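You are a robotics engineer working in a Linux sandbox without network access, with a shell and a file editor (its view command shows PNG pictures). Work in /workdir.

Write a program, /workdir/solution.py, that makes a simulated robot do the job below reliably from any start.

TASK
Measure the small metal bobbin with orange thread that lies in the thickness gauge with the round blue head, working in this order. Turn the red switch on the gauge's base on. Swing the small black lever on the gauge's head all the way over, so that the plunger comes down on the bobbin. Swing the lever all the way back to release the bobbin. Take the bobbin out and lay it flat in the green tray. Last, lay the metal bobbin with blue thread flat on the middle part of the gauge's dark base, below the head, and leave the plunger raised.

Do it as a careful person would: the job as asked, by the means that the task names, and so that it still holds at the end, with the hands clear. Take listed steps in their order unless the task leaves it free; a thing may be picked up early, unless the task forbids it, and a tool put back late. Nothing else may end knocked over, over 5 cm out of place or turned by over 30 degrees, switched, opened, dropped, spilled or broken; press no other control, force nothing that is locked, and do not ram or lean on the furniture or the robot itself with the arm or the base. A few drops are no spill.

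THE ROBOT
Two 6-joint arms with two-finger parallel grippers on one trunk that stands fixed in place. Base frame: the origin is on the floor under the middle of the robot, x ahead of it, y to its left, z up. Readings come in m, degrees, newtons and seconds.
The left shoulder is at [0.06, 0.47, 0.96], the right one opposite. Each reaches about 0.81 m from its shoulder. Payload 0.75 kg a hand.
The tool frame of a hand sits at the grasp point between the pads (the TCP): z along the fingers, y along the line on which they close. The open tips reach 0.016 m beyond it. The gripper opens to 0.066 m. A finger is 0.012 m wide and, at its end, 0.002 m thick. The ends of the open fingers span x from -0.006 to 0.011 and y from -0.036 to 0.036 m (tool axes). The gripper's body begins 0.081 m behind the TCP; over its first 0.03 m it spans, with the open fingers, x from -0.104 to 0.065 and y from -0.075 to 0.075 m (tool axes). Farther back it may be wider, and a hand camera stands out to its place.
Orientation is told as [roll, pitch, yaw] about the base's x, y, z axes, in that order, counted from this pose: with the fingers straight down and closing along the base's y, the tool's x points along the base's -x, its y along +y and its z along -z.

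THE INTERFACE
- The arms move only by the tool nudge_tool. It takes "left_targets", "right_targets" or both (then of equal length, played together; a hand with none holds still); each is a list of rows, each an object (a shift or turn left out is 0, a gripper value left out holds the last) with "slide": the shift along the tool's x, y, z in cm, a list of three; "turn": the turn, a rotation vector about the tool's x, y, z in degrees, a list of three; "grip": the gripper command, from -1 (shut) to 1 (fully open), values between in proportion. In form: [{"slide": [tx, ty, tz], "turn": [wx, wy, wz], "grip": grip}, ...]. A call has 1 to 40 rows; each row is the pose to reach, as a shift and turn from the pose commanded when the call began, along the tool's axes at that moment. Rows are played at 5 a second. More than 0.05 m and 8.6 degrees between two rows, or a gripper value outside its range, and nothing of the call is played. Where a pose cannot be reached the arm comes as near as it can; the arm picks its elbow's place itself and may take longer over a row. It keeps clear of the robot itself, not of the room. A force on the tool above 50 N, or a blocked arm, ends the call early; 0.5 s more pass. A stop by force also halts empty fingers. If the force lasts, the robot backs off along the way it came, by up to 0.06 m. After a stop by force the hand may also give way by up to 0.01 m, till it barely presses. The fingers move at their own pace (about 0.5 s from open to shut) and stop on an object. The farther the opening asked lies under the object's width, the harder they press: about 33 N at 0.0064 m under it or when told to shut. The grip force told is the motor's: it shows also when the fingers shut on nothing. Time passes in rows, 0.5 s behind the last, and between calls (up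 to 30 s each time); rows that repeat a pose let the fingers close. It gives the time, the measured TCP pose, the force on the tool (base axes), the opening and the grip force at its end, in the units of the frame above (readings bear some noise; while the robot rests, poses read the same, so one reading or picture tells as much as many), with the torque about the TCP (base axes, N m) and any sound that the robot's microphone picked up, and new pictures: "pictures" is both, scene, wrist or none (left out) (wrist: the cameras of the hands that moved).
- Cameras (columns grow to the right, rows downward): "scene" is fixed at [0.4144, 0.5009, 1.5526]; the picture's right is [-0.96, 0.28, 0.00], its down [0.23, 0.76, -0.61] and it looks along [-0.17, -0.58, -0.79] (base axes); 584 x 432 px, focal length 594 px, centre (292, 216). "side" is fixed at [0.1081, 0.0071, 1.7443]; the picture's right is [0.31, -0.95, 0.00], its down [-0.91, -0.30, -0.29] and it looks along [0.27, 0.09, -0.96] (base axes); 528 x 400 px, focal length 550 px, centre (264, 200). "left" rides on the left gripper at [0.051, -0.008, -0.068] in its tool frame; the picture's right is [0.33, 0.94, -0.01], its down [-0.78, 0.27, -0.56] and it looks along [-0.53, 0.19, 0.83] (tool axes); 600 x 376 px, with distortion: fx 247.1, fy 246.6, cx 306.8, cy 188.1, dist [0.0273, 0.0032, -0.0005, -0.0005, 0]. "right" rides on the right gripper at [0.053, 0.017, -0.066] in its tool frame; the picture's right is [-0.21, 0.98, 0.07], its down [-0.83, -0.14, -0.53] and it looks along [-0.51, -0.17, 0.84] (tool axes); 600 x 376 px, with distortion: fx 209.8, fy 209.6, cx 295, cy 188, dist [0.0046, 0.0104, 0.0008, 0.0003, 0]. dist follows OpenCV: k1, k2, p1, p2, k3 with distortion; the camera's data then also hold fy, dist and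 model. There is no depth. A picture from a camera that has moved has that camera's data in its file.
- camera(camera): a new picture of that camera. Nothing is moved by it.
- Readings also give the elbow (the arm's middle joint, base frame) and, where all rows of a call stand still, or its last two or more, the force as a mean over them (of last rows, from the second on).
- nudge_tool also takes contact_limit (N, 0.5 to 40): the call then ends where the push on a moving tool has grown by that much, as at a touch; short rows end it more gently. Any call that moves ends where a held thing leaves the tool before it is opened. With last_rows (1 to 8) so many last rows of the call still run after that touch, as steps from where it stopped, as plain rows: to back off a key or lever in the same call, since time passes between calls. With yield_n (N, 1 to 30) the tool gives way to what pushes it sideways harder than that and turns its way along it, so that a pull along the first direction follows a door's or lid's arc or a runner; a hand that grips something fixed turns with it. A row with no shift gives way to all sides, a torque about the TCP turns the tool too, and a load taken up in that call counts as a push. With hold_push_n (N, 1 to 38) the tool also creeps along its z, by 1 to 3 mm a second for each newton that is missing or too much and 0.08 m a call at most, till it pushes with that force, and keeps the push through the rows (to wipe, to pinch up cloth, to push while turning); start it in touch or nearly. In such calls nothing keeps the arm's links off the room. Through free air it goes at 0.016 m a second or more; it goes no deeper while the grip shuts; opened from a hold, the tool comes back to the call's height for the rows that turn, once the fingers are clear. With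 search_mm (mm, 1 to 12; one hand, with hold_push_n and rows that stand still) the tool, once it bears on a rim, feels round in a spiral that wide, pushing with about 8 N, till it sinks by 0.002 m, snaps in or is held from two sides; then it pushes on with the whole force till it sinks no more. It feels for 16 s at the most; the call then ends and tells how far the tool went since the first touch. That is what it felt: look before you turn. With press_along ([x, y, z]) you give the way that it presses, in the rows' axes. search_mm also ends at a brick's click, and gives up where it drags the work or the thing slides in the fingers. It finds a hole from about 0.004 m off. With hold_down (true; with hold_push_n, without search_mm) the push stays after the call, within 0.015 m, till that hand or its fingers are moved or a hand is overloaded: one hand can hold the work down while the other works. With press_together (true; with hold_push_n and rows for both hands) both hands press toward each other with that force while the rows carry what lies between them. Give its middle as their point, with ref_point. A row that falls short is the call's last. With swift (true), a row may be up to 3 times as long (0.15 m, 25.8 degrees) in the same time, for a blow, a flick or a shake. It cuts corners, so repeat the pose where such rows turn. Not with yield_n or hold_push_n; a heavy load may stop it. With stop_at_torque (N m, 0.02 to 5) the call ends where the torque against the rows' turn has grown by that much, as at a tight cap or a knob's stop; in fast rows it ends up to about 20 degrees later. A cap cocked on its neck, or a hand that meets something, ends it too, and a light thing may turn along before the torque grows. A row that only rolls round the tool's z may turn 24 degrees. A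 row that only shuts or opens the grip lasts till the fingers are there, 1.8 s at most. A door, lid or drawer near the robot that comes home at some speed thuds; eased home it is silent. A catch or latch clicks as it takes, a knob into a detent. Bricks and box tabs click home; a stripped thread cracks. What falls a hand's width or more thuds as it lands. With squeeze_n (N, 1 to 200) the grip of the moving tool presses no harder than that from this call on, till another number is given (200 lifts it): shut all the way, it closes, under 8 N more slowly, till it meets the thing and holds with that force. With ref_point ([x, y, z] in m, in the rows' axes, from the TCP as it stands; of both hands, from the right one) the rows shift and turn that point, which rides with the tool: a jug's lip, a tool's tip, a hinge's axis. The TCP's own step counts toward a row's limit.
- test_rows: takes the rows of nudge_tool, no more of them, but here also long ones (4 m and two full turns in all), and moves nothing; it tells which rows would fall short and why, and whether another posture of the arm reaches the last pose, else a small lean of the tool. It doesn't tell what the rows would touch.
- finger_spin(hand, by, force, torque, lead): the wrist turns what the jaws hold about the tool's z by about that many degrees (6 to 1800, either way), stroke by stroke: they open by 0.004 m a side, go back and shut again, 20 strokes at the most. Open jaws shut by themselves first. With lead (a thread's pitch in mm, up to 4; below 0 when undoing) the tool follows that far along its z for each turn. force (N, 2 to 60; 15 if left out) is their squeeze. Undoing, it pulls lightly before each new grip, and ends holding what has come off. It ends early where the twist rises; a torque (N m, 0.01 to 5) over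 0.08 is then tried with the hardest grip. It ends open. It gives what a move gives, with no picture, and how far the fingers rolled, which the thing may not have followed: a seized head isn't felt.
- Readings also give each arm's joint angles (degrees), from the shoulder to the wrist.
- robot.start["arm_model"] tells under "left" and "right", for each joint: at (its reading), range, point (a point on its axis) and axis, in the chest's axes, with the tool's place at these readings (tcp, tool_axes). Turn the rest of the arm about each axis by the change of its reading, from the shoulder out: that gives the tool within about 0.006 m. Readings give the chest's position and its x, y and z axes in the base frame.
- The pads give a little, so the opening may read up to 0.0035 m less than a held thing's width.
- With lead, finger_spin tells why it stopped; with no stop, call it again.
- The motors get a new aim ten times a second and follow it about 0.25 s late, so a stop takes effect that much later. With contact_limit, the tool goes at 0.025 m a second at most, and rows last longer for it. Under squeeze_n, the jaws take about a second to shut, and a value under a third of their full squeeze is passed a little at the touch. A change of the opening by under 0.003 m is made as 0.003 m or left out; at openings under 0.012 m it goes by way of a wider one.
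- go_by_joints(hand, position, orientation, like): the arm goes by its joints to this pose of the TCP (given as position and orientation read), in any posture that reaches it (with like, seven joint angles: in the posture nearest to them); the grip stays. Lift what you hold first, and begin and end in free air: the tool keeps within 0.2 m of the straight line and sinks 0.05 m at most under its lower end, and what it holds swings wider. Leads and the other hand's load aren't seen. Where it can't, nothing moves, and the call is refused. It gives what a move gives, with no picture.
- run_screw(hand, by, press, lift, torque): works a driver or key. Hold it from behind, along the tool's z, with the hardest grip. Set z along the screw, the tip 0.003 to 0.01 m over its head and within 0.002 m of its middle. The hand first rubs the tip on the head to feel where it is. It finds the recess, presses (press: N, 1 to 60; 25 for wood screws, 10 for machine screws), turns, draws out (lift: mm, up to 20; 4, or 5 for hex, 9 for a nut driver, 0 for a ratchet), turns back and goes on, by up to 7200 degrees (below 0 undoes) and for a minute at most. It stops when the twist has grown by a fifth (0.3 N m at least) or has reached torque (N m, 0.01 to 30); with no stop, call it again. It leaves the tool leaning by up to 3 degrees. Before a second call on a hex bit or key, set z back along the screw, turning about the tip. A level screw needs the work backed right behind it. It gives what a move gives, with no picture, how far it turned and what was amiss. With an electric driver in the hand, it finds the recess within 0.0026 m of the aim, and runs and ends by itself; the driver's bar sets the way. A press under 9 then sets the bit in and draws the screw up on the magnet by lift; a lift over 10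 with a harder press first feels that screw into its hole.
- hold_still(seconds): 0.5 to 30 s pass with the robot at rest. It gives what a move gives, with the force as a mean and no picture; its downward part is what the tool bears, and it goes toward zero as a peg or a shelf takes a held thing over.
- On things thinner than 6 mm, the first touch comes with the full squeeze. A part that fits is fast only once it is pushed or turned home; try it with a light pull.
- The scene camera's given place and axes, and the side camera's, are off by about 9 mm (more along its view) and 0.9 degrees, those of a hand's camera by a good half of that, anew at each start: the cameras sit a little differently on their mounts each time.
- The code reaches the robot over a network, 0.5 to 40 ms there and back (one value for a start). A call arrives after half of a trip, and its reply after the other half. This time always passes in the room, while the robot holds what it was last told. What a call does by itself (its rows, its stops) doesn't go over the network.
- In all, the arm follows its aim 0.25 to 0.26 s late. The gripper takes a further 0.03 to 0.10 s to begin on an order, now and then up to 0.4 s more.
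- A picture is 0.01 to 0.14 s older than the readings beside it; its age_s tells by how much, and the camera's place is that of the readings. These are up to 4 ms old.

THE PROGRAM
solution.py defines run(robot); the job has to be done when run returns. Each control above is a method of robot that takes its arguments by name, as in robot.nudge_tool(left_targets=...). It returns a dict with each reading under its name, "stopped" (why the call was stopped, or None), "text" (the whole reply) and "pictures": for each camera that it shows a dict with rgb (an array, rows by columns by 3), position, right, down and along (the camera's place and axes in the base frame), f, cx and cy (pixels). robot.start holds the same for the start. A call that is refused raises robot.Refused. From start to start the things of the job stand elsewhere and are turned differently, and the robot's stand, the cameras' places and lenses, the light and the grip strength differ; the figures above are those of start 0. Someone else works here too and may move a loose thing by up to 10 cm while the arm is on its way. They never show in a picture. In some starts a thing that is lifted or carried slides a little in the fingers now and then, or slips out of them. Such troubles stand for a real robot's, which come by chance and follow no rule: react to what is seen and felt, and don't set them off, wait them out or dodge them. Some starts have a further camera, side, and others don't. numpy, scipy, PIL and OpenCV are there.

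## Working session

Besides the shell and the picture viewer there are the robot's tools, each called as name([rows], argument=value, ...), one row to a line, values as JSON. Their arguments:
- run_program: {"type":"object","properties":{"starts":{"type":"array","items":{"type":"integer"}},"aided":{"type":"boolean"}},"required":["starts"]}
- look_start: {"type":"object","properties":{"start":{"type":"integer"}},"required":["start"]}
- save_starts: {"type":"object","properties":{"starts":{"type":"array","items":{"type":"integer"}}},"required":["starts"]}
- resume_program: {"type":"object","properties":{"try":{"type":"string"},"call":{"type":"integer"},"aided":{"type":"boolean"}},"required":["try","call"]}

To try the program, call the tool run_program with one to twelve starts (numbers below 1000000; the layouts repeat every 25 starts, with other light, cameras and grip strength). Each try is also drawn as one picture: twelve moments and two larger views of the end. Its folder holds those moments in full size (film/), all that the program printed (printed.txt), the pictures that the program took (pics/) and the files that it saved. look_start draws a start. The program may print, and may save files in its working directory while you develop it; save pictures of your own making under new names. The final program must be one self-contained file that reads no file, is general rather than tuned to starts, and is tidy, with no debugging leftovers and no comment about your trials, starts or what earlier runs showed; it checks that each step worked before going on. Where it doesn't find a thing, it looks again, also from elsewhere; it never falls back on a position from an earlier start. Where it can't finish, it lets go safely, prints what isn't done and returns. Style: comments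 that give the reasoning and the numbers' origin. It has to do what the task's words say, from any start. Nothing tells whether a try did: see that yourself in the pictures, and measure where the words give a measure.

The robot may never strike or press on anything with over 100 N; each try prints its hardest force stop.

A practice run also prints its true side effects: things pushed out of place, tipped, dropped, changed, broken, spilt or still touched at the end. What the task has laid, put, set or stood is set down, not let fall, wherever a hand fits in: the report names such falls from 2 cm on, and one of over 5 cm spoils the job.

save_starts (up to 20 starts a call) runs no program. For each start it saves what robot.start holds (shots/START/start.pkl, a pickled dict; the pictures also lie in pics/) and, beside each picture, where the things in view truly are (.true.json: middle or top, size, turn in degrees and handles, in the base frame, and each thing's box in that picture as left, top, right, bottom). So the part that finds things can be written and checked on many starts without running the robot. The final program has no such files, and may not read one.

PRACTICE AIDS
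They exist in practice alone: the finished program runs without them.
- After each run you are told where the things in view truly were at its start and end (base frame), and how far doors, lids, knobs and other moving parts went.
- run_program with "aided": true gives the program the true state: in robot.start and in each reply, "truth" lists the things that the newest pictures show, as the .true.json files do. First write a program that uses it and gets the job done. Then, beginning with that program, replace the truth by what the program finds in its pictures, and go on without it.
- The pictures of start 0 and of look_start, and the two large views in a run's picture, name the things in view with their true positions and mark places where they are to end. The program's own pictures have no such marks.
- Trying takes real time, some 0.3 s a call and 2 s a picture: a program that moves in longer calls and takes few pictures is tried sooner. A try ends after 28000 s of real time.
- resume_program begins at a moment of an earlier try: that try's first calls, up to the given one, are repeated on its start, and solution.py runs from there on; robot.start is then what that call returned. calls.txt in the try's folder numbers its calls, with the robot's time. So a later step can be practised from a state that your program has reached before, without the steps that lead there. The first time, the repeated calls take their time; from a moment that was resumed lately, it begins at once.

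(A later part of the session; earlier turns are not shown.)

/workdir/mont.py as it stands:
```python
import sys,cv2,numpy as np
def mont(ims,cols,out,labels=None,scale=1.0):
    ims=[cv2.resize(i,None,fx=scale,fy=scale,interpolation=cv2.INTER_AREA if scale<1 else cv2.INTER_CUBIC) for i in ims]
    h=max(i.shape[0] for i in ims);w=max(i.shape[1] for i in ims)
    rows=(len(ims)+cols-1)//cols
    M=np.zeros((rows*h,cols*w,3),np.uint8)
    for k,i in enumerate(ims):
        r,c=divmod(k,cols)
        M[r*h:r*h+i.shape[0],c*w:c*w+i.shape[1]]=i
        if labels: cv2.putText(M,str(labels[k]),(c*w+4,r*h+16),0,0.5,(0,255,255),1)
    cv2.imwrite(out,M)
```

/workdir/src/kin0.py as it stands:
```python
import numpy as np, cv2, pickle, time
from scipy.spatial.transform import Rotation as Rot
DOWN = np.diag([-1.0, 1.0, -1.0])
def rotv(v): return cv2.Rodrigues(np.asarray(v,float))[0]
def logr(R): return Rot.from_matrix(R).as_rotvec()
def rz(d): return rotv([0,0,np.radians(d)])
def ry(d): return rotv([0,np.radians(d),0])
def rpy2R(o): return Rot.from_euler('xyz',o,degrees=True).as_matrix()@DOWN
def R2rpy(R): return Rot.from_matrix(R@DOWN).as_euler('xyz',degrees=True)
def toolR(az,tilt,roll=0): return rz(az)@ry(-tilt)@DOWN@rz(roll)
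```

View /workdir/runs/003_start6/film.png

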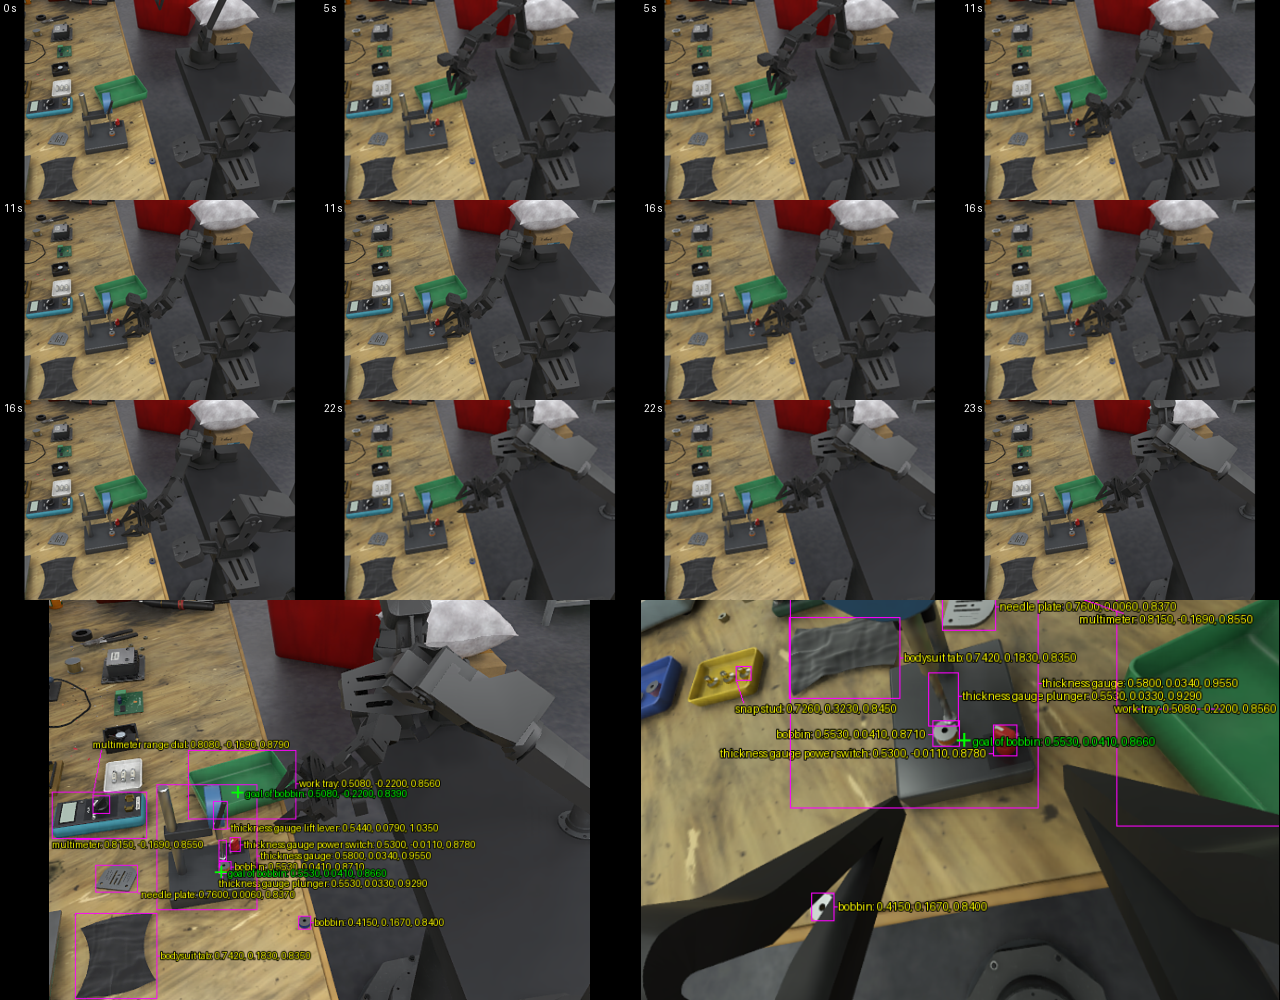

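```bash
cd /workdir; python3 -c "
from mont import *
d='runs/003_start6/pics/'
n=['002_right','003_right','004_right','009_right','011_right','014_right','018_right','021_right','026_left']
mont([cv2.imread(d+x+'.png') for x in n],3,'pics/m1.jpg',n,1)
"
```

```text
(no output)
```

View /workdir/pics/m1.jpg

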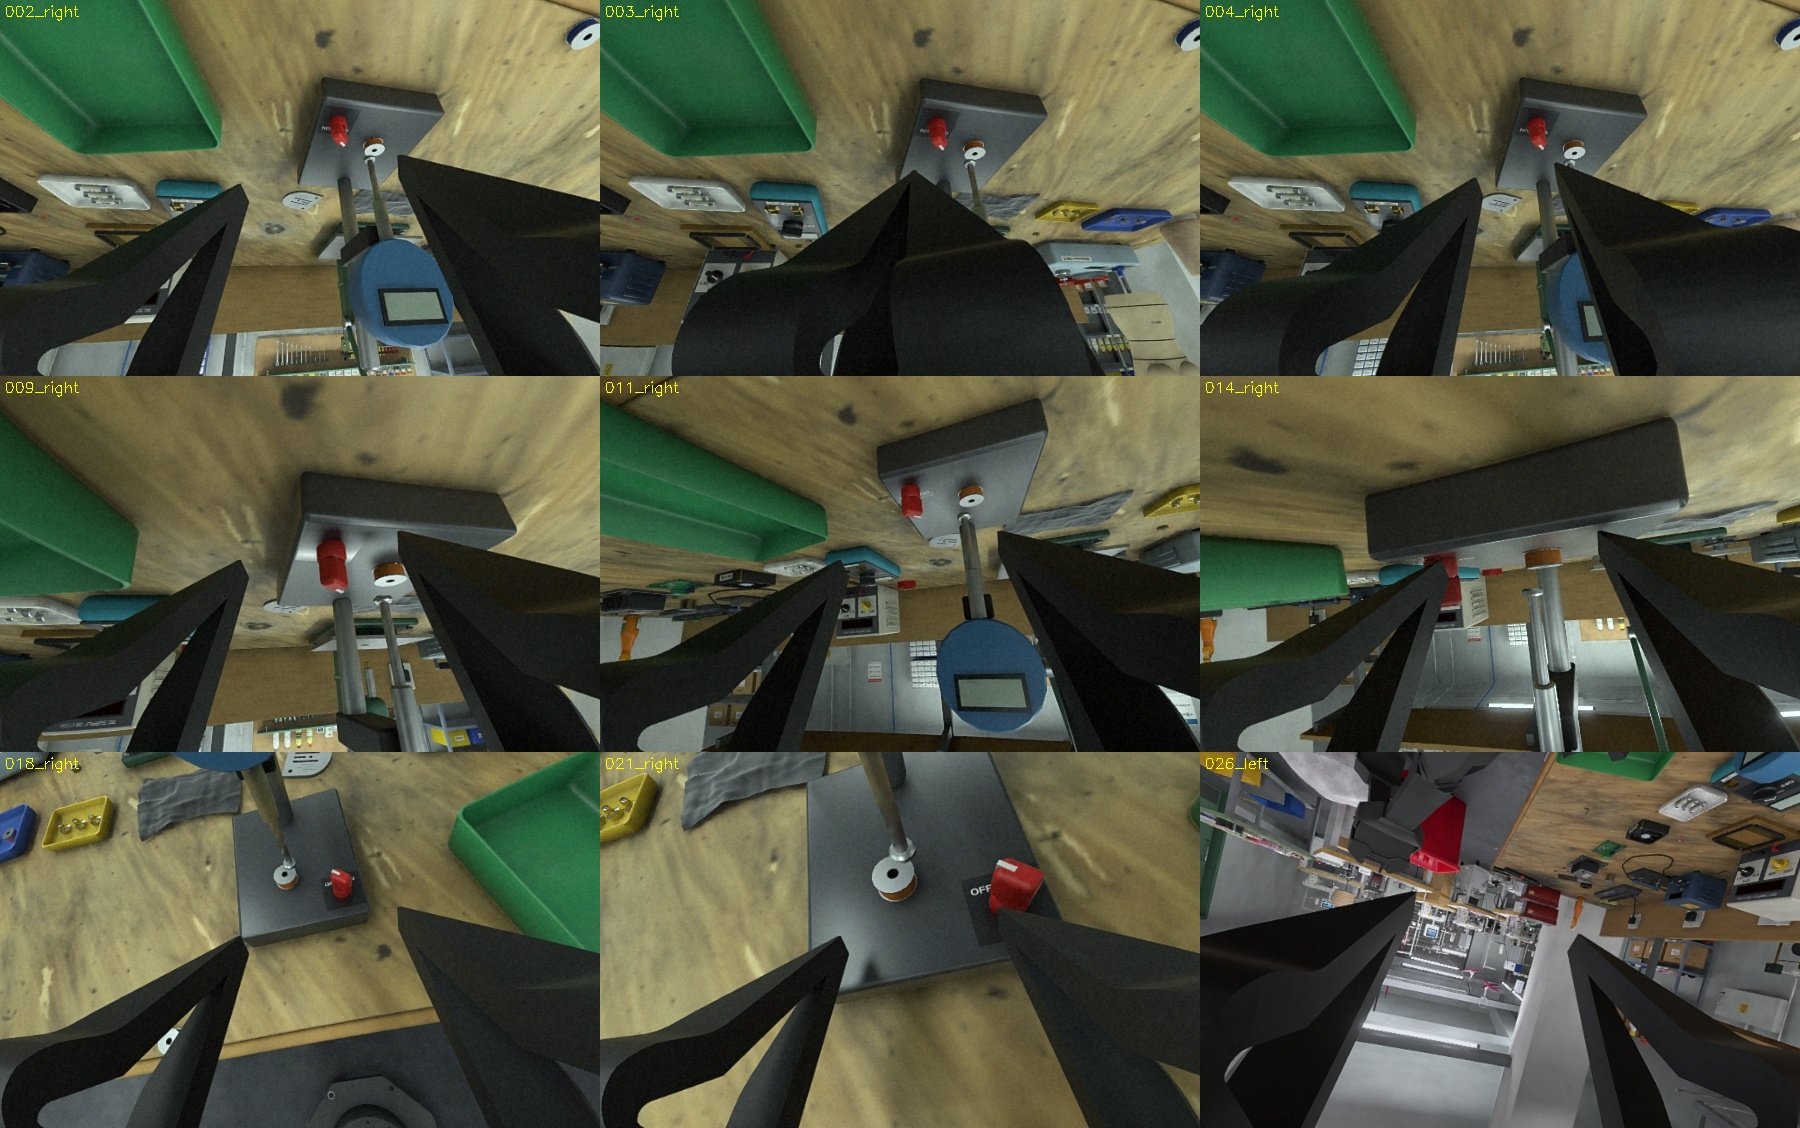

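```bash
cd /workdir; cat >> src/kin0.py <<'E'
def Rx(a): c,s=np.cos(a),np.sin(a); return np.array([[1,0,0],[0,c,-s],[0,s,c]])
def Ry(a): c,s=np.cos(a),np.sin(a); return np.array([[c,0,s],[0,1,0],[-s,0,c]])
def Rz(a): c,s=np.cos(a),np.sin(a); return np.array([[c,-s,0],[s,c,0],[0,0,1]])
R0=np.array([[0,0,1.],[0,1,0],[-1,0,0]])
class Kin:
    def __init__(s,st,h):
        m=st['arm_model'][h]; P=np.array(m['point']); s.sg=1 if h=='right' else -1
        s.sh=P[1]+np.array([0,0,0.96]); s.l1=np.linalg.norm(P[3]-P[1]); s.l2=np.linalg.norm(P[5]-P[3])
        d=P[3]-P[1]; az=s.sg*np.radians(m['at'][0])
        s.a0=np.arctan2(d[0]*np.cos(az)+d[1]*np.sin(az),d[2])-np.radians(m['at'][1])
        s.t=np.array(m['tool_axes'])@(np.array(m['tcp'])-P[5])
        s.lim=np.radians(np.delete(np.array(m['range']),2,0))
    def fk(s,q):
        A=Rz(s.sg*q[0]); e=s.sh+A@Ry(q[1]+s.a0)@[0,0,s.l1]; F=A@Ry(q[1]+q[2]-np.pi/2); w=e+F[:,0]*s.l2
        R=F@Rx(s.sg*q[3])@Ry(q[4])@Rx(s.sg*q[5])@R0
        return w+R@s.t,R
    def ik(s,p,R,near=None):
        w=p-R@s.t-s.sh; az=np.arctan2(w[1],w[0]); r=np.hypot(w[0],w[1]); d=np.hypot(r,w[2])
        if d>s.l1+s.l2: return None
        a=np.arctan2(r,w[2])-np.arccos((s.l1**2+d*d-s.l2**2)/(2*s.l1*d))
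        f=np.arctan2(s.l1*np.cos(a)-w[2],r-s.l1*np.sin(a))
        q1=a-s.a0; M=(Rz(az)@Ry(f)).T@R@R0.T
        out=[]
        for b in(1,-1):
            out.append(np.array([s.sg*az,q1,f-q1+np.pi/2,s.sg*np.arctan2(b*M[1,0],-b*M[2,0]),b*np.arccos(np.clip(M[0,0],-1,1)),s.sg*np.arctan2(b*M[0,1],b*M[0,2])]))
        if near is None: return out[0]
        return min(out,key=lambda q:np.abs(q-near).sum())
    def ok(s,q): return q is not None and np.all(q>s.lim[:,0]+.06) and np.all(q<s.lim[:,1]-.06)
def rows_for(p0,R0_,poses):
    return [{'slide':[float(x) for x in 100*R0_.T@(p-p0)],'turn':[float(x) for x in np.degrees(logr(R0_.T@R))]} for p,R in poses]
E
cat src/kin0.py > solution.py; cat >> solution.py <<'E'
def run(robot):
    st=robot.start
    T={t['name']:t for t in st['truth']}
    a=T['thickness gauge anvil']; o=np.array(a['top']); yaw=a['yaw']+90; G=rz(yaw)
    log=[]; rng=np.random.default_rng(int(o[0]*1e4))
    for h in('right','left'):
        K=Kin(st,h); q=np.radians([0,-19,91,0,100,0]); p,R=K.fk(q)
        try: robot.go_by_joints(hand=h,position=p.tolist(),orientation=R2rpy(R).tolist(),like=np.insert(np.degrees(q),2,0).tolist())
        except robot.Refused as e: print('home refused',e)
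    for h in('right','left'):
        K=Kin(st,h); qh=np.radians([0,-19,91,0,100,0]); cur=[qh]
        if np.linalg.norm(o-K.sh)>0.85: continue
        def mv(q,pics=False,grip=None):
            n=int(np.ceil(max(np.abs(q-cur[0])[:3].sum()/0.06,np.abs(q-cur[0]).sum()/0.14,1)))
            qs=[cur[0]+(q-cur[0])*(i+1)/n for i in range(n)]
            if pics: qs+=[q]*2
            while qs:
                part,qs=qs[:38],qs[38:]
                rows=rows_for(*K.fk(cur[0]),[K.fk(x) for x in part])
                if grip is not None: rows[0]['grip']=grip
                r=robot.nudge_tool(**{h+'_targets':rows},pictures='wrist' if pics and not qs else 'none')
                cur[0]=part[-1]
                if r['stopped']: print(r['stopped'])
            r.pop('truth',None); log.append((h,q,r)); return r
        n=0; first=True
        for it in range(400):
            roll=180 if n>=7 else 0
            az=rng.uniform(-45,45); tilt=rng.uniform(55,85) if roll else rng.uniform(10,45)
            R=toolR(yaw+az,tilt,roll+rng.uniform(-15,15))
            look=R@np.array([-0.62,0,0.78]); tgt=o+[0,0,rng.uniform(0.02,0.07) if roll else rng.uniform(0.04,0.1)]
            c=tgt-look*rng.uniform(0.19,0.3); p=c-R@[0.052,0,-0.067]
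            if roll: p[2]-=0.0; p-=G[:,0]*0.04
            q=K.ik(p,R)
            pts=np.array([p+R@x for x in([0,0,0.016],[-0.104,0,-0.08],[0.065,0,-0.06],[0,.075,-.08],[0,-.075,-.08])])
            if not K.ok(q) or ((pts-o)@G[:,0]).max()>-0.06 or pts[:,2].min()<max(o[2]+0.06,0.88): continue
            if first:
                q0=K.ik(p+[0,0,0.08],R)
                if K.ok(q0): mv(q0)
                first=False
            mv(q,True,grip=float(rng.choice([1,1,0.3,-0.3]))); n+=1
            if n%4==1:
                r=robot.hold_still(seconds=1.5); r.pop('truth',None); log.append((h,q,r))
                sg=rng.choice([-1,1],6)
                for d in [1,1,1,1,-1,-1,-1,-1,-1,-1,-1,1,1,1]:
                    q=q+sg*d*np.radians([0.5,0.3,0.3,0.5,0.5,0.6]); mv(q)
            if n>=14: break
        q=cur[0].copy(); q[1]-=0.3; mv(q); mv(qh)
    pickle.dump((st,log),open('log.pkl','wb'))
E
```

```text
(no output)
```

run_program(starts=[0,6,10,22], aided=true)

```text
start 0: the program ran to its end; ended at 267 s after 159 calls; force stops 0; side effects: none; picture: runs/004_start0/film.png
truly, at the start (base frame, m): thickness gauge power switch middle [0.421, -0.008, 0.775], turned to 0.0 degrees (shut 0.0, open 90.0); thickness gauge lift lever middle [0.432, 0.072, 0.913], turned to 70.0 degrees (shut 0.0, open 70.0); bobbin middle [0.44, 0.038, 0.768], turned -175.0 degrees; green work tray top [0.496, -0.172, 0.74], turned 1.0 degrees; bobbin middle [0.33, 0.174, 0.74], turned -54.0 degrees; thickness gauge anvil top [0.44, 0.038, 0.764], turned -85.0 degrees; thickness gauge plunger middle [0.44, 0.031, 0.819], slid to 0.0183 (shut 0.0, open 0.019); thickness gauge middle [0.463, 0.033, 0.842], turned -85.0 degrees; work tray middle [0.496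, -0.172, 0.754], turned 1.0 degrees
truly, at the end (base frame, m): thickness gauge power switch middle [0.421, -0.008, 0.775], turned to 0.0 degrees (shut 0.0, open 90.0); thickness gauge lift lever middle [0.432, 0.072, 0.913], turned to 70.0 degrees (shut 0.0, open 70.0); bobbin middle [0.44, 0.038, 0.768], turned -175.0 degrees; green work tray top [0.496, -0.172, 0.74], turned 1.0 degrees; bobbin middle [0.33, 0.174, 0.74], turned -54.0 degrees; thickness gauge anvil top [0.44, 0.038, 0.764], turned -85.0 degrees
truly, parts that move: thickness gauge power switch turns from 0 (shut) to 90 (open) degrees: 0 at the start, 0 to 0 on the way, 0 at the end; thickness gauge lift lever turns from 0 (shut) to 70 (open) degrees: 70 at the start, 70 to 70 on the way, 70 at the end; thickness gauge plunger slides from 0 (shut) to 19 (open) mm: 18.3 at the start, 18.3 to 18.3 on the way, 18.3 at the end; multimeter range dial turns from 0 (shut) to 120 (open) degrees: 0 at the start, 0 to 0 on the way, 0 at the end; needles drawer slides from 0 (shut) to 303 (open) mm: 0 at the start, 0 to 0 on the way, 0 at the end

start 6: the program ran to its end; ended at 266 s after 161 calls; force stops 0; side effects: none; picture: runs/004_start6/film.png
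truly, at the start (base frame, m): thickness gauge power switch middle [0.53, -0.011, 0.878], turned to 0.0 degrees (shut 0.0, open 90.0); thickness gauge lift lever middle [0.544, 0.079, 1.035], turned to 70.0 degrees (shut 0.0, open 70.0); bobbin middle [0.553, 0.041, 0.871], turned -176.0 degrees; green work tray top [0.508, -0.22, 0.839], turned 108.0 degrees; bobbin middle [0.415, 0.167, 0.84], turned 21.0 degrees; thickness gauge anvil top [0.553, 0.041, 0.866], turned -86.0 degrees
truly, at the end (base frame, m): thickness gauge power switch middle [0.53, -0.011, 0.878], turned to 0.0 degrees (shut 0.0, open 90.0); thickness gauge lift lever middle [0.543, 0.079, 1.035], turned to 68.2 degrees (shut 0.0, open 70.0); bobbin middle [0.553, 0.041, 0.871], turned -176.0 degrees; green work tray top [0.508, -0.22, 0.839], turned 108.0 degrees; bobbin middle [0.415, 0.167, 0.84], turned 21.0 degrees; thickness gauge anvil top [0.553, 0.041, 0.866], turned -86.0 degrees; work tray middle [0.508, -0.22, 0.856], turned 108.0 degrees
truly, parts that move: thickness gauge power switch turns from 0 (shut) to 90 (open) degrees: 0 at the start, 0 to 0 on the way, 0 at the end; thickness gauge lift lever turns from 0 (shut) to 70 (open) degrees: 70 at the start, 68.2 to 70 on the way, 68.2 at the end; thickness gauge plunger slides from 0 (shut) to 22 (open) mm: 20.7 at the start, 20.3 to 20.7 on the way, 20.3 at the end; multimeter range dial turns from 0 (shut) to 120 (open) degrees: 0 at the start, 0 to 0 on the way, 0 at the end

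start 10: the program ran to its end; ended at 148 s after 82 calls; force stops 0; side effects: none; picture: runs/004_start10/film.png
truly, at the start (base frame, m): thickness gauge power switch middle [0.691, 0.437, 0.803], turned to 0.0 degrees (shut 0.0, open 90.0); thickness gauge lift lever middle [0.7, 0.519, 0.946], turned to 70.0 degrees (shut 0.0, open 70.0); bobbin middle [0.71, 0.485, 0.796], turned -174.0 degrees; green work tray top [0.699, 0.251, 0.767], turned 11.0 degrees; bobbin middle [0.65, 0.605, 0.767], turned 65.0 degrees; thickness gauge anvil top [0.71, 0.485, 0.791], turned -84.0 degrees
truly, at the end (base frame, m): thickness gauge power switch middle [0.691, 0.437, 0.803], turned to 0.0 degrees (shut 0.0, open 90.0); thickness gauge lift lever middle [0.7, 0.519, 0.946], turned to 70.0 degrees (shut 0.0, open 70.0); bobbin middle [0.71, 0.485, 0.796], turned -174.0 degrees; green work tray top [0.699, 0.251, 0.767], turned 11.0 degrees; bobbin middle [0.65, 0.605, 0.767], turned 65.0 degrees; thickness gauge anvil top [0.71, 0.485, 0.791], turned -84.0 degrees
truly, parts that move: thickness gauge power switch turns from 0 (shut) to 90 (open) degrees: 0 at the start, 0 to 0 on the way, 0 at the end; thickness gauge lift lever turns from 0 (shut) to 70 (open) degrees: 70 at the start, 70 to 70 on the way, 70 at the end; thickness gauge plunger slides from 0 (shut) to 20 (open) mm: 18.9 at the start, 18.9 to 18.9 on the way, 18.9 at the end; needles drawer slides from 0 (shut) to 313 (open) mm: 0 at the start, 0 to 0 on the way, 0 at the end; multimeter range dial turns from 0 (shut) to 120 (open) degrees: 0 at the start, 0 to 0 on the way, 0 at the end

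start 22: the program ran to its end; ended at 158 s after 82 calls; force stops 0; side effects: none; picture: runs/004_start22/film.png
truly, at the start (base frame, m): thickness gauge power switch middle [0.507, -0.57, 0.813], turned to 0.0 degrees (shut 0.0, open 90.0); thickness gauge lift lever middle [0.524, -0.488, 0.957], turned to 70.0 degrees (shut 0.0, open 70.0); bobbin middle [0.53, -0.524, 0.806], turned -179.0 degrees; green work tray top [0.512, -0.78, 0.776], turned 160.0 degrees; bobbin middle [0.515, -0.332, 0.777], turned -82.0 degrees; thickness gauge anvil top [0.53, -0.524, 0.801], turned -89.0 degrees
truly, at the end (base frame, m): thickness gauge power switch middle [0.507, -0.57, 0.813], turned to 0.0 degrees (shut 0.0, open 90.0); thickness gauge lift lever middle [0.524, -0.488, 0.957], turned to 70.0 degrees (shut 0.0, open 70.0); bobbin middle [0.53, -0.524, 0.806], turned -179.0 degrees; green work tray top [0.512, -0.78, 0.776], turned 160.0 degrees; bobbin middle [0.515, -0.332, 0.777], turned -82.0 degrees; thickness gauge anvil top [0.53, -0.524, 0.801], turned -89.0 degrees; thickness gauge plunger middle [0.531, -0.531, 0.859], slid to 0.0191 (shut 0.0, open 0.02); thickness gauge middle [0.555, -0.531, 0.883], turned -89.0 degrees
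truly, parts that move: thickness gauge power switch turns from 0 (shut) to 90 (open) degrees: 0 at the start, 0 to 0 on the way, 0 at the end; thickness gauge lift lever turns from 0 (shut) to 70 (open) degrees: 70 at the start, 70 to 70 on the way, 70 at the end; thickness gauge plunger slides from 0 (shut) to 20 (open) mm: 19.1 at the start, 19.1 to 19.1 on the way, 19.1 at the end; multimeter range dial turns from 0 (shut) to 120 (open) degrees: 0 at the start, 0 to 0 on the way, 0 at the end
```

```bash
cd /workdir; cat > an1.py <<'E'
import sys; sys.path.insert(0,'src')
from kin0 import *
np.set_printoptions(precision=2,suppress=True,linewidth=200)
for s in [0,22]:
    st,log=pickle.load(open(f'runs/004_start{s}/log.pkl','rb'))
    K={h:Kin(st,h) for h in('left','right')}
    print([(k.l1,k.l2,np.degrees(k.a0),k.t*1000) for k in K.values()])
    qp=0
    for h,q,r in log[:42 if s==0 else 22]:
        qr=K[h].ik(np.array(r[h+'_position']),rpy2R(r[h+'_orientation']),q)
        qj=np.delete(r[h+'_joint angles'],2)
        print(h[0],np.degrees(q-qp).round(1),'err',np.degrees(qr-q),'chk',np.abs(np.degrees(qr)-qj).max().round(2),np.round(r[h+'_contact_force']), 'P' if r['pictures'] else ''); qp=q
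E
python3 an1.py
```

```text
[(np.float64(0.30588452069367617), np.float64(0.29993309253898615), np.float64(11.233993524402337), array([  0.  ,  -0.02, 199.8 ])), (np.float64(0.30591381139137863), np.float64(0.29992435713026044), np.float64(11.231284452148266), array([  0.08,   0.04, 199.71]))]
r [66.1 18.8 67.8 -8.7 82.2 42.7] err [-0.15  0.35  0.74  0.11  0.43 -0.24] chk 0.15 [ -8. -18.  -7.] 
r [  0.    1.2  13.6  -0.6 -14.6   2.4] err [-0.06  0.37 -0.05  0.17  0.21 -0.31] chk 0.08 [3. 4. 7.] P
r [0. 0. 0. 0. 0. 0.] err [-0.06  0.37 -0.05  0.17  0.21 -0.31] chk 0.08 [2. 5. 7.] 
r [ 0.5  0.3  0.3  0.5 -0.5  0.6] err [-0.21  0.31 -0.23  0.06  0.38 -0.37] chk 0.1 [3. 4. 7.] 
r [ 0.5  0.3  0.3  0.5 -0.5  0.6] err [-0.19  0.26 -0.11  0.03  0.29 -0.55] chk 0.05 [2. 2. 7.] 
r [ 0.5  0.3  0.3  0.5 -0.5  0.6] err [-0.09  0.3  -0.18 -0.27  0.38  0.03] chk 0.1 [3. 3. 7.] 
r [ 0.5  0.3  0.3  0.5 -0.5  0.6] err [-0.1   0.27 -0.13 -0.3   0.32 -0.09] chk 0.08 [2. 4. 6.] 
r [-0.5 -0.3 -0.3 -0.5  0.5 -0.6] err [ 0.07  0.59  0.28  0.16 -0.12  0.32] chk 0.09 [-3. -4. -1.] 
r [-0.5 -0.3 -0.3 -0.5  0.5 -0.6] err [-0.03  0.86  0.65  0.52 -0.02 -0.18] chk 0.09 [-5. -9. -5.] 
r [-0.5 -0.3 -0.3 -0.5  0.5 -0.6] err [ 0.08  1.14  0.98  0.41 -0.52  0.17] chk 0.06 [-2. -2. -4.] 
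r [-0.5 -0.3 -0.3 -0.5  0.5 -0.6] err [ 0.13  1.44  0.87  0.34 -0.19  0.4 ] chk 0.14 [-5. -9. -8.] 
r [-0.5 -0.3 -0.3 -0.5  0.5 -0.6] err [-0.    1.72  0.94  0.5  -0.27 -0.01] chk 0.12 [-2. -7. -8.] 
r [-0.5 -0.3 -0.3 -0.5  0.5 -0.6] err [ 0.25  2.14  0.96  0.03 -0.43  0.4 ] chk 0.08 [-1. -1. -8.] 
r [-0.5 -0.3 -0.3 -0.5  0.5 -0.6] err [0.15 2.4  0.71 0.27 0.03 0.4 ] chk 0.17 [-2. -3. -9.] 
r [ 0.5  0.3  0.3  0.5 -0.5  0.6] err [-0.07  2.08  0.4  -0.11  0.34  0.03] chk 0.06 [ 3.  5. -2.] 
r [ 0.5  0.3  0.3  0.5 -0.5  0.6] err [-0.02  1.75  0.11 -0.34  0.07  0.07] chk 0.04 [ 8. 16.  3.] 
r [ 0.5  0.3  0.3  0.5 -0.5  0.6] err [-0.14  1.48 -0.12 -0.16  0.28 -0.3 ] chk 0.07 [ 6. 12.  4.] 
r [  7.1  16.9 -24.9  -8.7  15.1  25.2] err [-0.09  0.35  0.83  0.17 -0.32 -0.31] chk 0.04 [ -8. -26.  -5.] P
r [-17.  -24.9  47.   11.4 -43.4 -60.4] err [ 0.06  2.13  0.21 -0.05 -0.06  0.27] chk 0.24 [ 9. 16. -1.] P
r [ 3.   7.1 -2.8 -9.6 -3.7 12.8] err [-0.15  0.16  1.01  0.21  0.04 -0.28] chk 0.05 [ -8. -13.   1.] P
r [ 5.6 -2.4  1.  -6.7  4.  21.2] err [-0.08  2.29 -0.03  0.01 -0.1   0.13] chk 0.09 [ 6. 10. -5.] P
r [0. 0. 0. 0. 0. 0.] err [-0.08  2.29 -0.03  0.01 -0.1   0.13] chk 0.09 [ 6. 10. -5.] 
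r [-0.5  0.3  0.3  0.5 -0.5  0.6] err [ 0.08  1.94 -0.27  0.26  0.38 -0.55] chk 0.11 [ 6. 15. -1.] 
r [-0.5  0.3  0.3  0.5 -0.5  0.6] err [ 0.1   1.69 -0.06 -0.1   0.14  0.06] chk 0.11 [ 6. 14. -1.] 
r [-0.5  0.3  0.3  0.5 -0.5  0.6] err [ 0.14  1.33  0.06  0.06  0.08 -0.39] chk 0.11 [ 5. 12.  0.] 
r [-0.5  0.3  0.3  0.5 -0.5  0.6] err [ 0.15  1.08 -0.27  0.16  0.62 -0.46] chk 0.07 [1. 6. 2.] 
r [ 0.5 -0.3 -0.3 -0.5  0.5 -0.6] err [0.07 1.42 0.01 0.04 0.34 0.29] chk 0.14 [ 4.  6. -1.] 
r [ 0.5 -0.3 -0.3 -0.5  0.5 -0.6] err [-0.12  1.66  0.43  0.15 -0.13  0.4 ] chk 0.12 [ 3.  3. -5.] 
r [ 0.5 -0.3 -0.3 -0.5  0.5 -0.6] err [-0.29  1.99  0.72  0.25 -0.44  0.09] chk 0.14 [ 2.  0. -8.] 
r [ 0.5 -0.3 -0.3 -0.5  0.5 -0.6] err [-0.26  2.25  0.6   0.48  0.01 -0.1 ] chk 0.08 [ 1.  0. -8.] 
r [ 0.5 -0.3 -0.3 -0.5  0.5 -0.6] err [-0.13  2.35  0.6   0.35  0.15  0.08] chk 0.13 [ -0.  -2. -10.] 
r [ 0.5 -0.3 -0.3 -0.5  0.5 -0.6] err [-0.1   2.33  0.81 -0.   -0.22  0.48] chk 0.23 [-0. -1. -9.] 
r [ 0.5 -0.3 -0.3 -0.5  0.5 -0.6] err [-0.07  2.31  0.75  0.15  0.06  0.22] chk 0.07 [-0. -2. -9.] 
r [-0.5  0.3  0.3  0.5 -0.5  0.6] err [ 0.26  2.02  0.46 -0.23  0.48 -0.26] chk 0.19 [ 0.  3. -4.] 
r [-0.5  0.3  0.3  0.5 -0.5  0.6] err [ 0.24  1.73  0.17  0.02  0.63 -0.19] chk 0.06 [ 2.  5. -2.] 
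r [-0.5  0.3  0.3  0.5 -0.5  0.6] err [ 0.15  1.42 -0.13 -0.03  0.38 -0.39] chk 0.26 [ 4. 10.  2.] 
r [  5.2  12.7 -25.8   5.5  27.6  13.5] err [-0.18  0.23  0.96  0.14 -0.22 -0.47] chk 0.11 [ -7. -20.  -3.] P
r [ -9.2 -11.7  26.6  -4.2 -33.4 -27.4] err [ 0.19  2.29  0.11 -0.21  0.07  0.77] chk 0.15 [ 8. 16. -4.] P
r [  13.    11.3  -14.9  -48.8   17.6 -107.2] err [-0.08  0.21  1.01  0.31 -0.23  0.27] chk 0.05 [ -5. -18.   1.] P
r [-10.4 -11.2  25.6 -54.3 -26.5  44.7] err [ 0.08  2.25 -0.05 -0.22 -0.06  0.12] chk 0.17 [ 6. 14. -7.] P
r [0. 0. 0. 0. 0. 0.] err [ 0.08  2.25 -0.05 -0.22 -0.06  0.12] chk 0.17 [ 6. 14. -7.] 
r [-0.5 -0.3  0.3 -0.5  0.5 -0.6] err [ 0.27  2.31 -0.24  0.75 -0.4  -0.29] chk 0.07 [ 7. 14. -6.] 
[(np.float64(0.3058555377952147), np.float64(0.3000588775557224), np.float64(11.223612617686408), array([  0.16,  -0.06, 199.72])), (np.float64(0.30583752222381083), np.float64(0.30003128170242516), np.float64(11.230150886297263), array([  0.16,   0.04, 199.82]))]
r [-28.7 -10.7 102.2  13.   80.5 -50.5] err [ 0.18 -0.12 -0.16 -0.29  0.39  0.21] chk 0.15 [1. 0. 6.] 
r [  0.    2.4  13.    1.1 -15.   -3.8] err [-0.03 -0.13 -0.03 -0.25  0.36  0.13] chk 0.1 [ 2. -0.  6.] P
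r [0. 0. 0. 0. 0. 0.] err [-0.03 -0.13 -0.03 -0.25  0.36  0.13] chk 0.1 [ 1. -1.  8.] 
r [-0.5 -0.3  0.3  0.5 -0.5 -0.6] err [ 0.23  0.18 -0.1  -0.4   0.38  0.29] chk 0.16 [ 3. -0.  6.] 
r [-0.5 -0.3  0.3  0.5 -0.5 -0.6] err [ 0.14  0.51 -0.25 -0.45  0.59  0.17] chk 0.06 [2. 0. 4.] 
r [-0.5 -0.3  0.3  0.5 -0.5 -0.6] err [ 0.25  0.83 -0.3  -0.53  0.46  0.52] chk 0.09 [ 7. -4.  6.] 
r [-0.5 -0.3  0.3  0.5 -0.5 -0.6] err [ 0.34  1.05  0.04 -0.63 -0.01  0.4 ] chk 0.07 [ 9. -4.  3.] 
r [ 0.5  0.3 -0.3 -0.5  0.5  0.6] err [-0.26  0.77  0.32  0.22 -0.24 -0.36] chk 0.04 [ 4. -3.  0.] 
r [ 0.5  0.3 -0.3 -0.5  0.5  0.6] err [-0.13  0.53  0.56 -0.13 -0.09 -0.23] chk 0.1 [-6.  3. -5.] 
r [ 0.5  0.3 -0.3 -0.5  0.5  0.6] err [-0.1   0.16  0.88 -0.09 -0.3  -0.09] chk 0.09 [-10.   5.  -7.] 
r [ 0.5  0.3 -0.3 -0.5  0.5  0.6] err [-0.12 -0.05  0.91 -0.06 -0.36  0.04] chk 0.11 [-11.   6.  -5.] 
r [ 0.5  0.3 -0.3 -0.5  0.5  0.6] err [-0.33 -0.08  0.84  0.26 -0.13 -0.54] chk 0.09 [-11.   5.  -5.] 
r [ 0.5  0.3 -0.3 -0.5  0.5  0.6] err [-0.11  0.04  0.66 -0.09 -0.02  0.16] chk 0.13 [-10.   6.  -5.] 
r [ 0.5  0.3 -0.3 -0.5  0.5  0.6] err [-0.28 -0.1   0.79  0.07 -0.23 -0.45] chk 0.07 [-11.   6.  -5.] 
r [-0.5 -0.3  0.3  0.5 -0.5 -0.6] err [ 0.08  0.16  0.54 -0.33  0.2   0.06] chk 0.09 [-7.  5. -3.] 
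r [-0.5 -0.3  0.3  0.5 -0.5 -0.6] err [ 0.19  0.52  0.18 -0.38  0.44  0.28] chk 0.07 [-2.  2.  1.] 
r [-0.5 -0.3  0.3  0.5 -0.5 -0.6] err [ 0.17  0.74 -0.02 -0.38  0.56  0.33] chk 0.06 [ 5. -0.  3.] 
r [  6.7  -0.5  26.1  28.2 -43.3 -15.4] err [-0.43  1.35 -0.03  0.16  0.59 -0.6 ] chk 0.19 [12. -6. -2.] P
r [  4.   -3.1 -21.2 -35.1  39.   41.7] err [-0.18  1.5   0.91  0.08 -0.21 -0.06] chk 0.09 [  1.  -1. -11.] P
r [ 40.9 -10.5  27.8 -57.3 -26.7 114.5] err [-0.21  1.15 -0.16  0.53  0.32 -0.53] chk 0.21 [13.  5. -0.] P
r [ -40.3    5.9   -9.6   75.    -7.2 -127.7] err [ 0.2  -0.01  0.76 -0.4   0.25  0.4 ] chk 0.16 [-11.   4.  -0.] P
r [0. 0. 0. 0. 0. 0.] err [ 0.2  -0.01  0.76 -0.4   0.25  0.4 ] chk 0.16 [-12.   4.   1.] 
```

```bash
cd /workdir; cat > an2.py <<'E'
import sys; sys.path.insert(0,'src')
from kin0 import *
np.set_printoptions(precision=2,suppress=True,linewidth=200)
def feats(K,q):
    p,R=K.fk(q); u=Rz(K.sg*q[0])[:,0]
    e=K.l1*np.sin(q[1]+K.a0); f=K.l2*np.sin(q[1]+q[2]); c=(R@[-0.02,0,0.1])@u
    return e,f,c
D=[]
for s in [0,6,10,22]:
    st,log=pickle.load(open(f'runs/004_start{s}/log.pkl','rb'))
    K={h:Kin(st,h) for h in('left','right')}
    qp=0
    for h,q,r in log:
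        qr=K[h].ik(np.array(r[h+'_position']),rpy2R(r[h+'_orientation']),q)
        D.append((s*2+(h=='left'),np.degrees(q-qp),np.degrees(qr-q),feats(K[h],q))); qp=q
ID=np.array([d[0] for d in D]);dq=np.array([d[1] for d in D]);E=np.array([d[2] for d in D]);F=np.array([d[3] for d in D])
first=np.r_[True,ID[1:]!=ID[:-1]]
for j in range(6):
  for sg in(1,-1):
    m=(dq[:,j]*sg>2.5)&~first
    A=np.c_[np.ones(m.sum()),F[m]] if j==1 else np.c_[np.ones(m.sum()),F[m,1:]] if j==2 else np.ones((m.sum(),1))
    c=np.linalg.lstsq(A,E[m,j],rcond=None)[0]; res=E[m,j]-A@c
    print(j,sg,m.sum(),c,'sd',res.std().round(3),[(int(i),float(res[ID[m]==i].mean().round(2))) for i in np.unique(ID)])
E
python3 an2.py; python3 -c "
from mont import *
import glob
f=sorted(glob.glob('runs/004_start0/pics/*_right.png'))[1:][::2]+sorted(glob.glob('runs/004_start10/pics/*_left.png'))[1:][::3]
mont([cv2.imread(x) for x in f],4,'pics/m1.jpg',[x[-14:] for x in f],0.7)
"
```

```text
0 1 41 [-0.17] sd 0.086 [(0, 0.05), (1, -0.03), (12, -0.02), (13, 0.05), (21, 0.01), (44, -0.06)]
0 -1 28 [0.12] sd 0.114 [(0, -0.01), (1, 0.01), (12, -0.05), (13, 0.09), (21, -0.01), (44, -0.05)]
1 1 42 [ 0.04  1.89 -0.71  1.3 ] sd 0.203 [(0, -0.04), (1, -0.07), (12, -0.01), (13, 0.06), (21, 0.04), (44, 0.02)]
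1 -1 46 [0.21 5.13 4.48 3.74] sd 0.152 [(0, -0.02), (1, -0.02), (12, 0.12), (13, 0.05), (21, -0.15), (44, -0.01)]
2 1 42 [-0.36  1.1   0.42] sd 0.187 [(0, 0.02), (1, 0.03), (12, -0.12), (13, 0.06), (21, -0.01), (44, 0.03)]
2 -1 41 [0.39 1.31 3.11] sd 0.345 [(0, 0.14), (1, 0.01), (12, 0.08), (13, -0.19), (21, -0.0), (44, -0.02)]
3 1 33 [0.11] sd 0.785 [(0, -0.04), (1, -0.15), (12, 0.21), (13, -0.19), (21, -0.26), (44, 0.27)]
3 -1 48 [0.25] sd 0.322 [(0, -0.13), (1, 0.23), (12, 0.06), (13, -0.05), (21, 0.01), (44, -0.07)]
4 1 41 [-0.24] sd 0.202 [(0, -0.04), (1, -0.02), (12, -0.06), (13, 0.14), (21, -0.0), (44, 0.02)]
4 -1 45 [0.23] sd 0.248 [(0, -0.15), (1, -0.09), (12, 0.14), (13, 0.04), (21, -0.04), (44, 0.12)]
5 1 45 [-0.24] sd 0.525 [(0, -0.0), (1, -0.02), (12, 0.06), (13, 0.18), (21, 0.1), (44, -0.47)]
5 -1 36 [0.13] sd 0.596 [(0, 0.33), (1, -0.02), (12, -0.44), (13, 0.17), (21, 0.03), (44, -0.04)]
```

View /workdir/pics/m1.jpg

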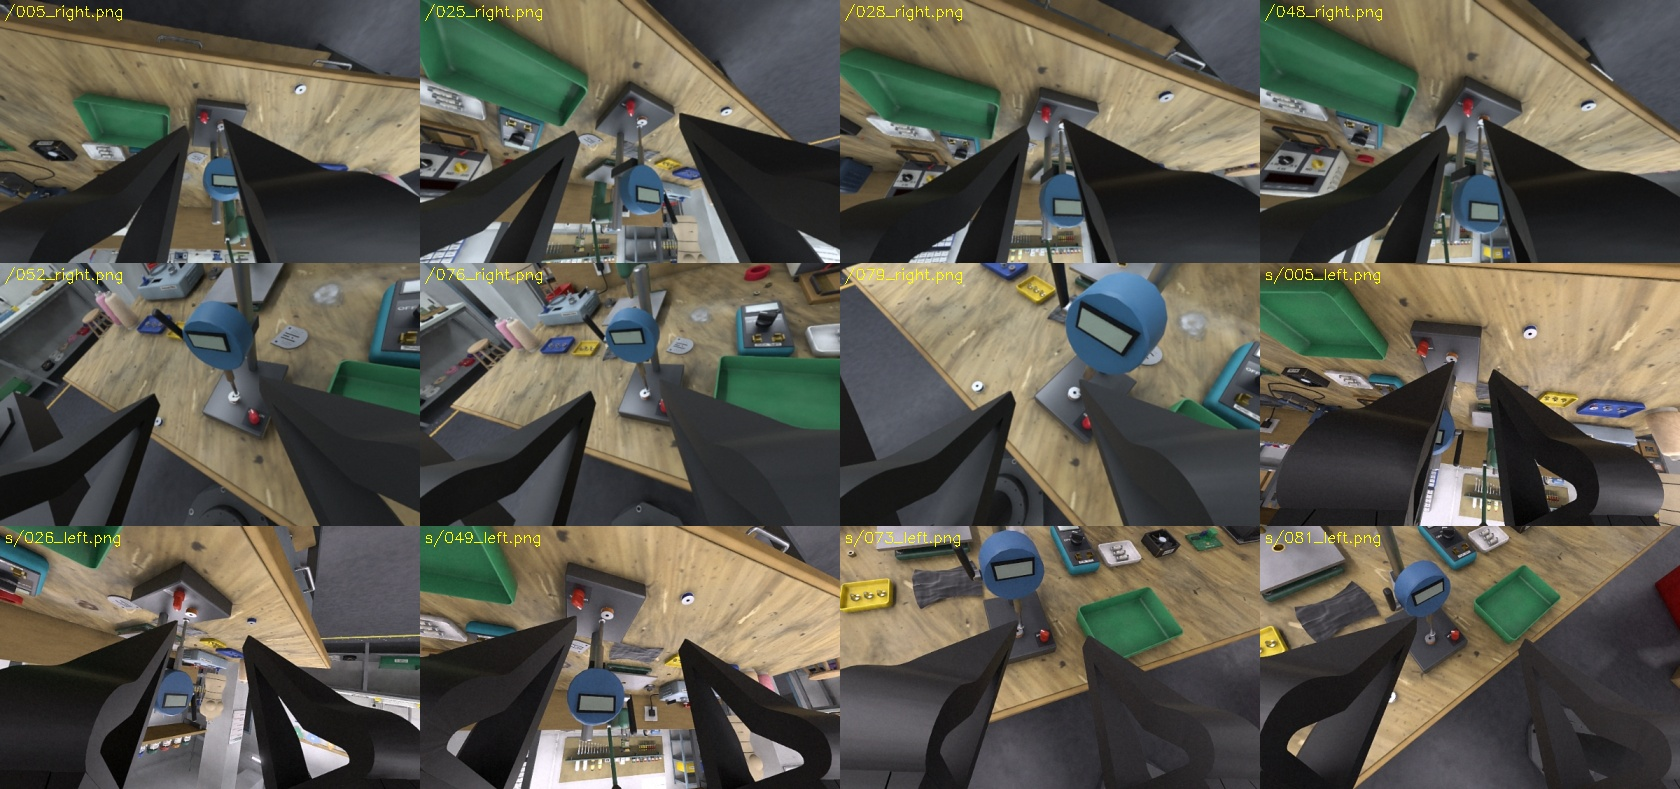

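```bash
cd /workdir; cat > an3.py <<'E'
import sys; sys.path.insert(0,'src')
from kin0 import *
from mont import *
def proj(c,P):
    R=np.array([c['right'],c['down'],c['along']]); X=(np.array(P)-c['position'])@R.T
    K=np.array([[c['f'],0,c['cx']],[0,c.get('fy',c['f']),c['cy']],[0,0,1]])
    return cv2.projectPoints(X.reshape(-1,3),np.zeros(3),np.zeros(3),K,np.array(c.get('dist',np.zeros(5)),float))[0][:,0]
ims=[]
for s in [0,10,6]:
    st,log=pickle.load(open(f'runs/004_start{s}/log.pkl','rb'))
    for h in ('left','right'):
        L=[r for hh,q,r in log if hh==h and r['pictures'] and r[h+'_grip_width']>0.064]
        if not L or len(ims)>=4: continue
        im=np.mean([r['pictures'][h]['rgb'] for r in L],0)[...,::-1]
        im=(255*(im/255)**0.55).astype(np.uint8)
        r=L[0]; R=rpy2R(r[h+'_orientation']); p=np.array(r[h+'_position'])
        im=cv2.resize(im,None,fx=1.5,fy=1.5,interpolation=cv2.INTER_CUBIC)
        for u in proj(r['pictures'][h],[p+R@[x,y,0.016] for x in(-.006,.006) for y in(-.033,.033)]):
            cv2.circle(im,tuple(((u+.5)*1.5).astype(int)),2,(0,0,255),-1)
        ims.append(im[170:])
mont(ims,2,'pics/m1.jpg')
d='runs/003_start6/pics/'
a=cv2.imread(d+'021_right.png')[70:200,250:470]; b=cv2.imread(d+'009_right.png')[130:260,250:470][::-1,::-1]
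c=cv2.imread('runs/004_start0/pics/052_right.png')[40:170,180:400]; e=cv2.imread('runs/004_start10/pics/073_left.png')[0:130,120:340]
mont([a,b,c,e],2,'pics/m2.jpg',None,3.5)
E
python3 an3.py
```

```text
(no output)
```

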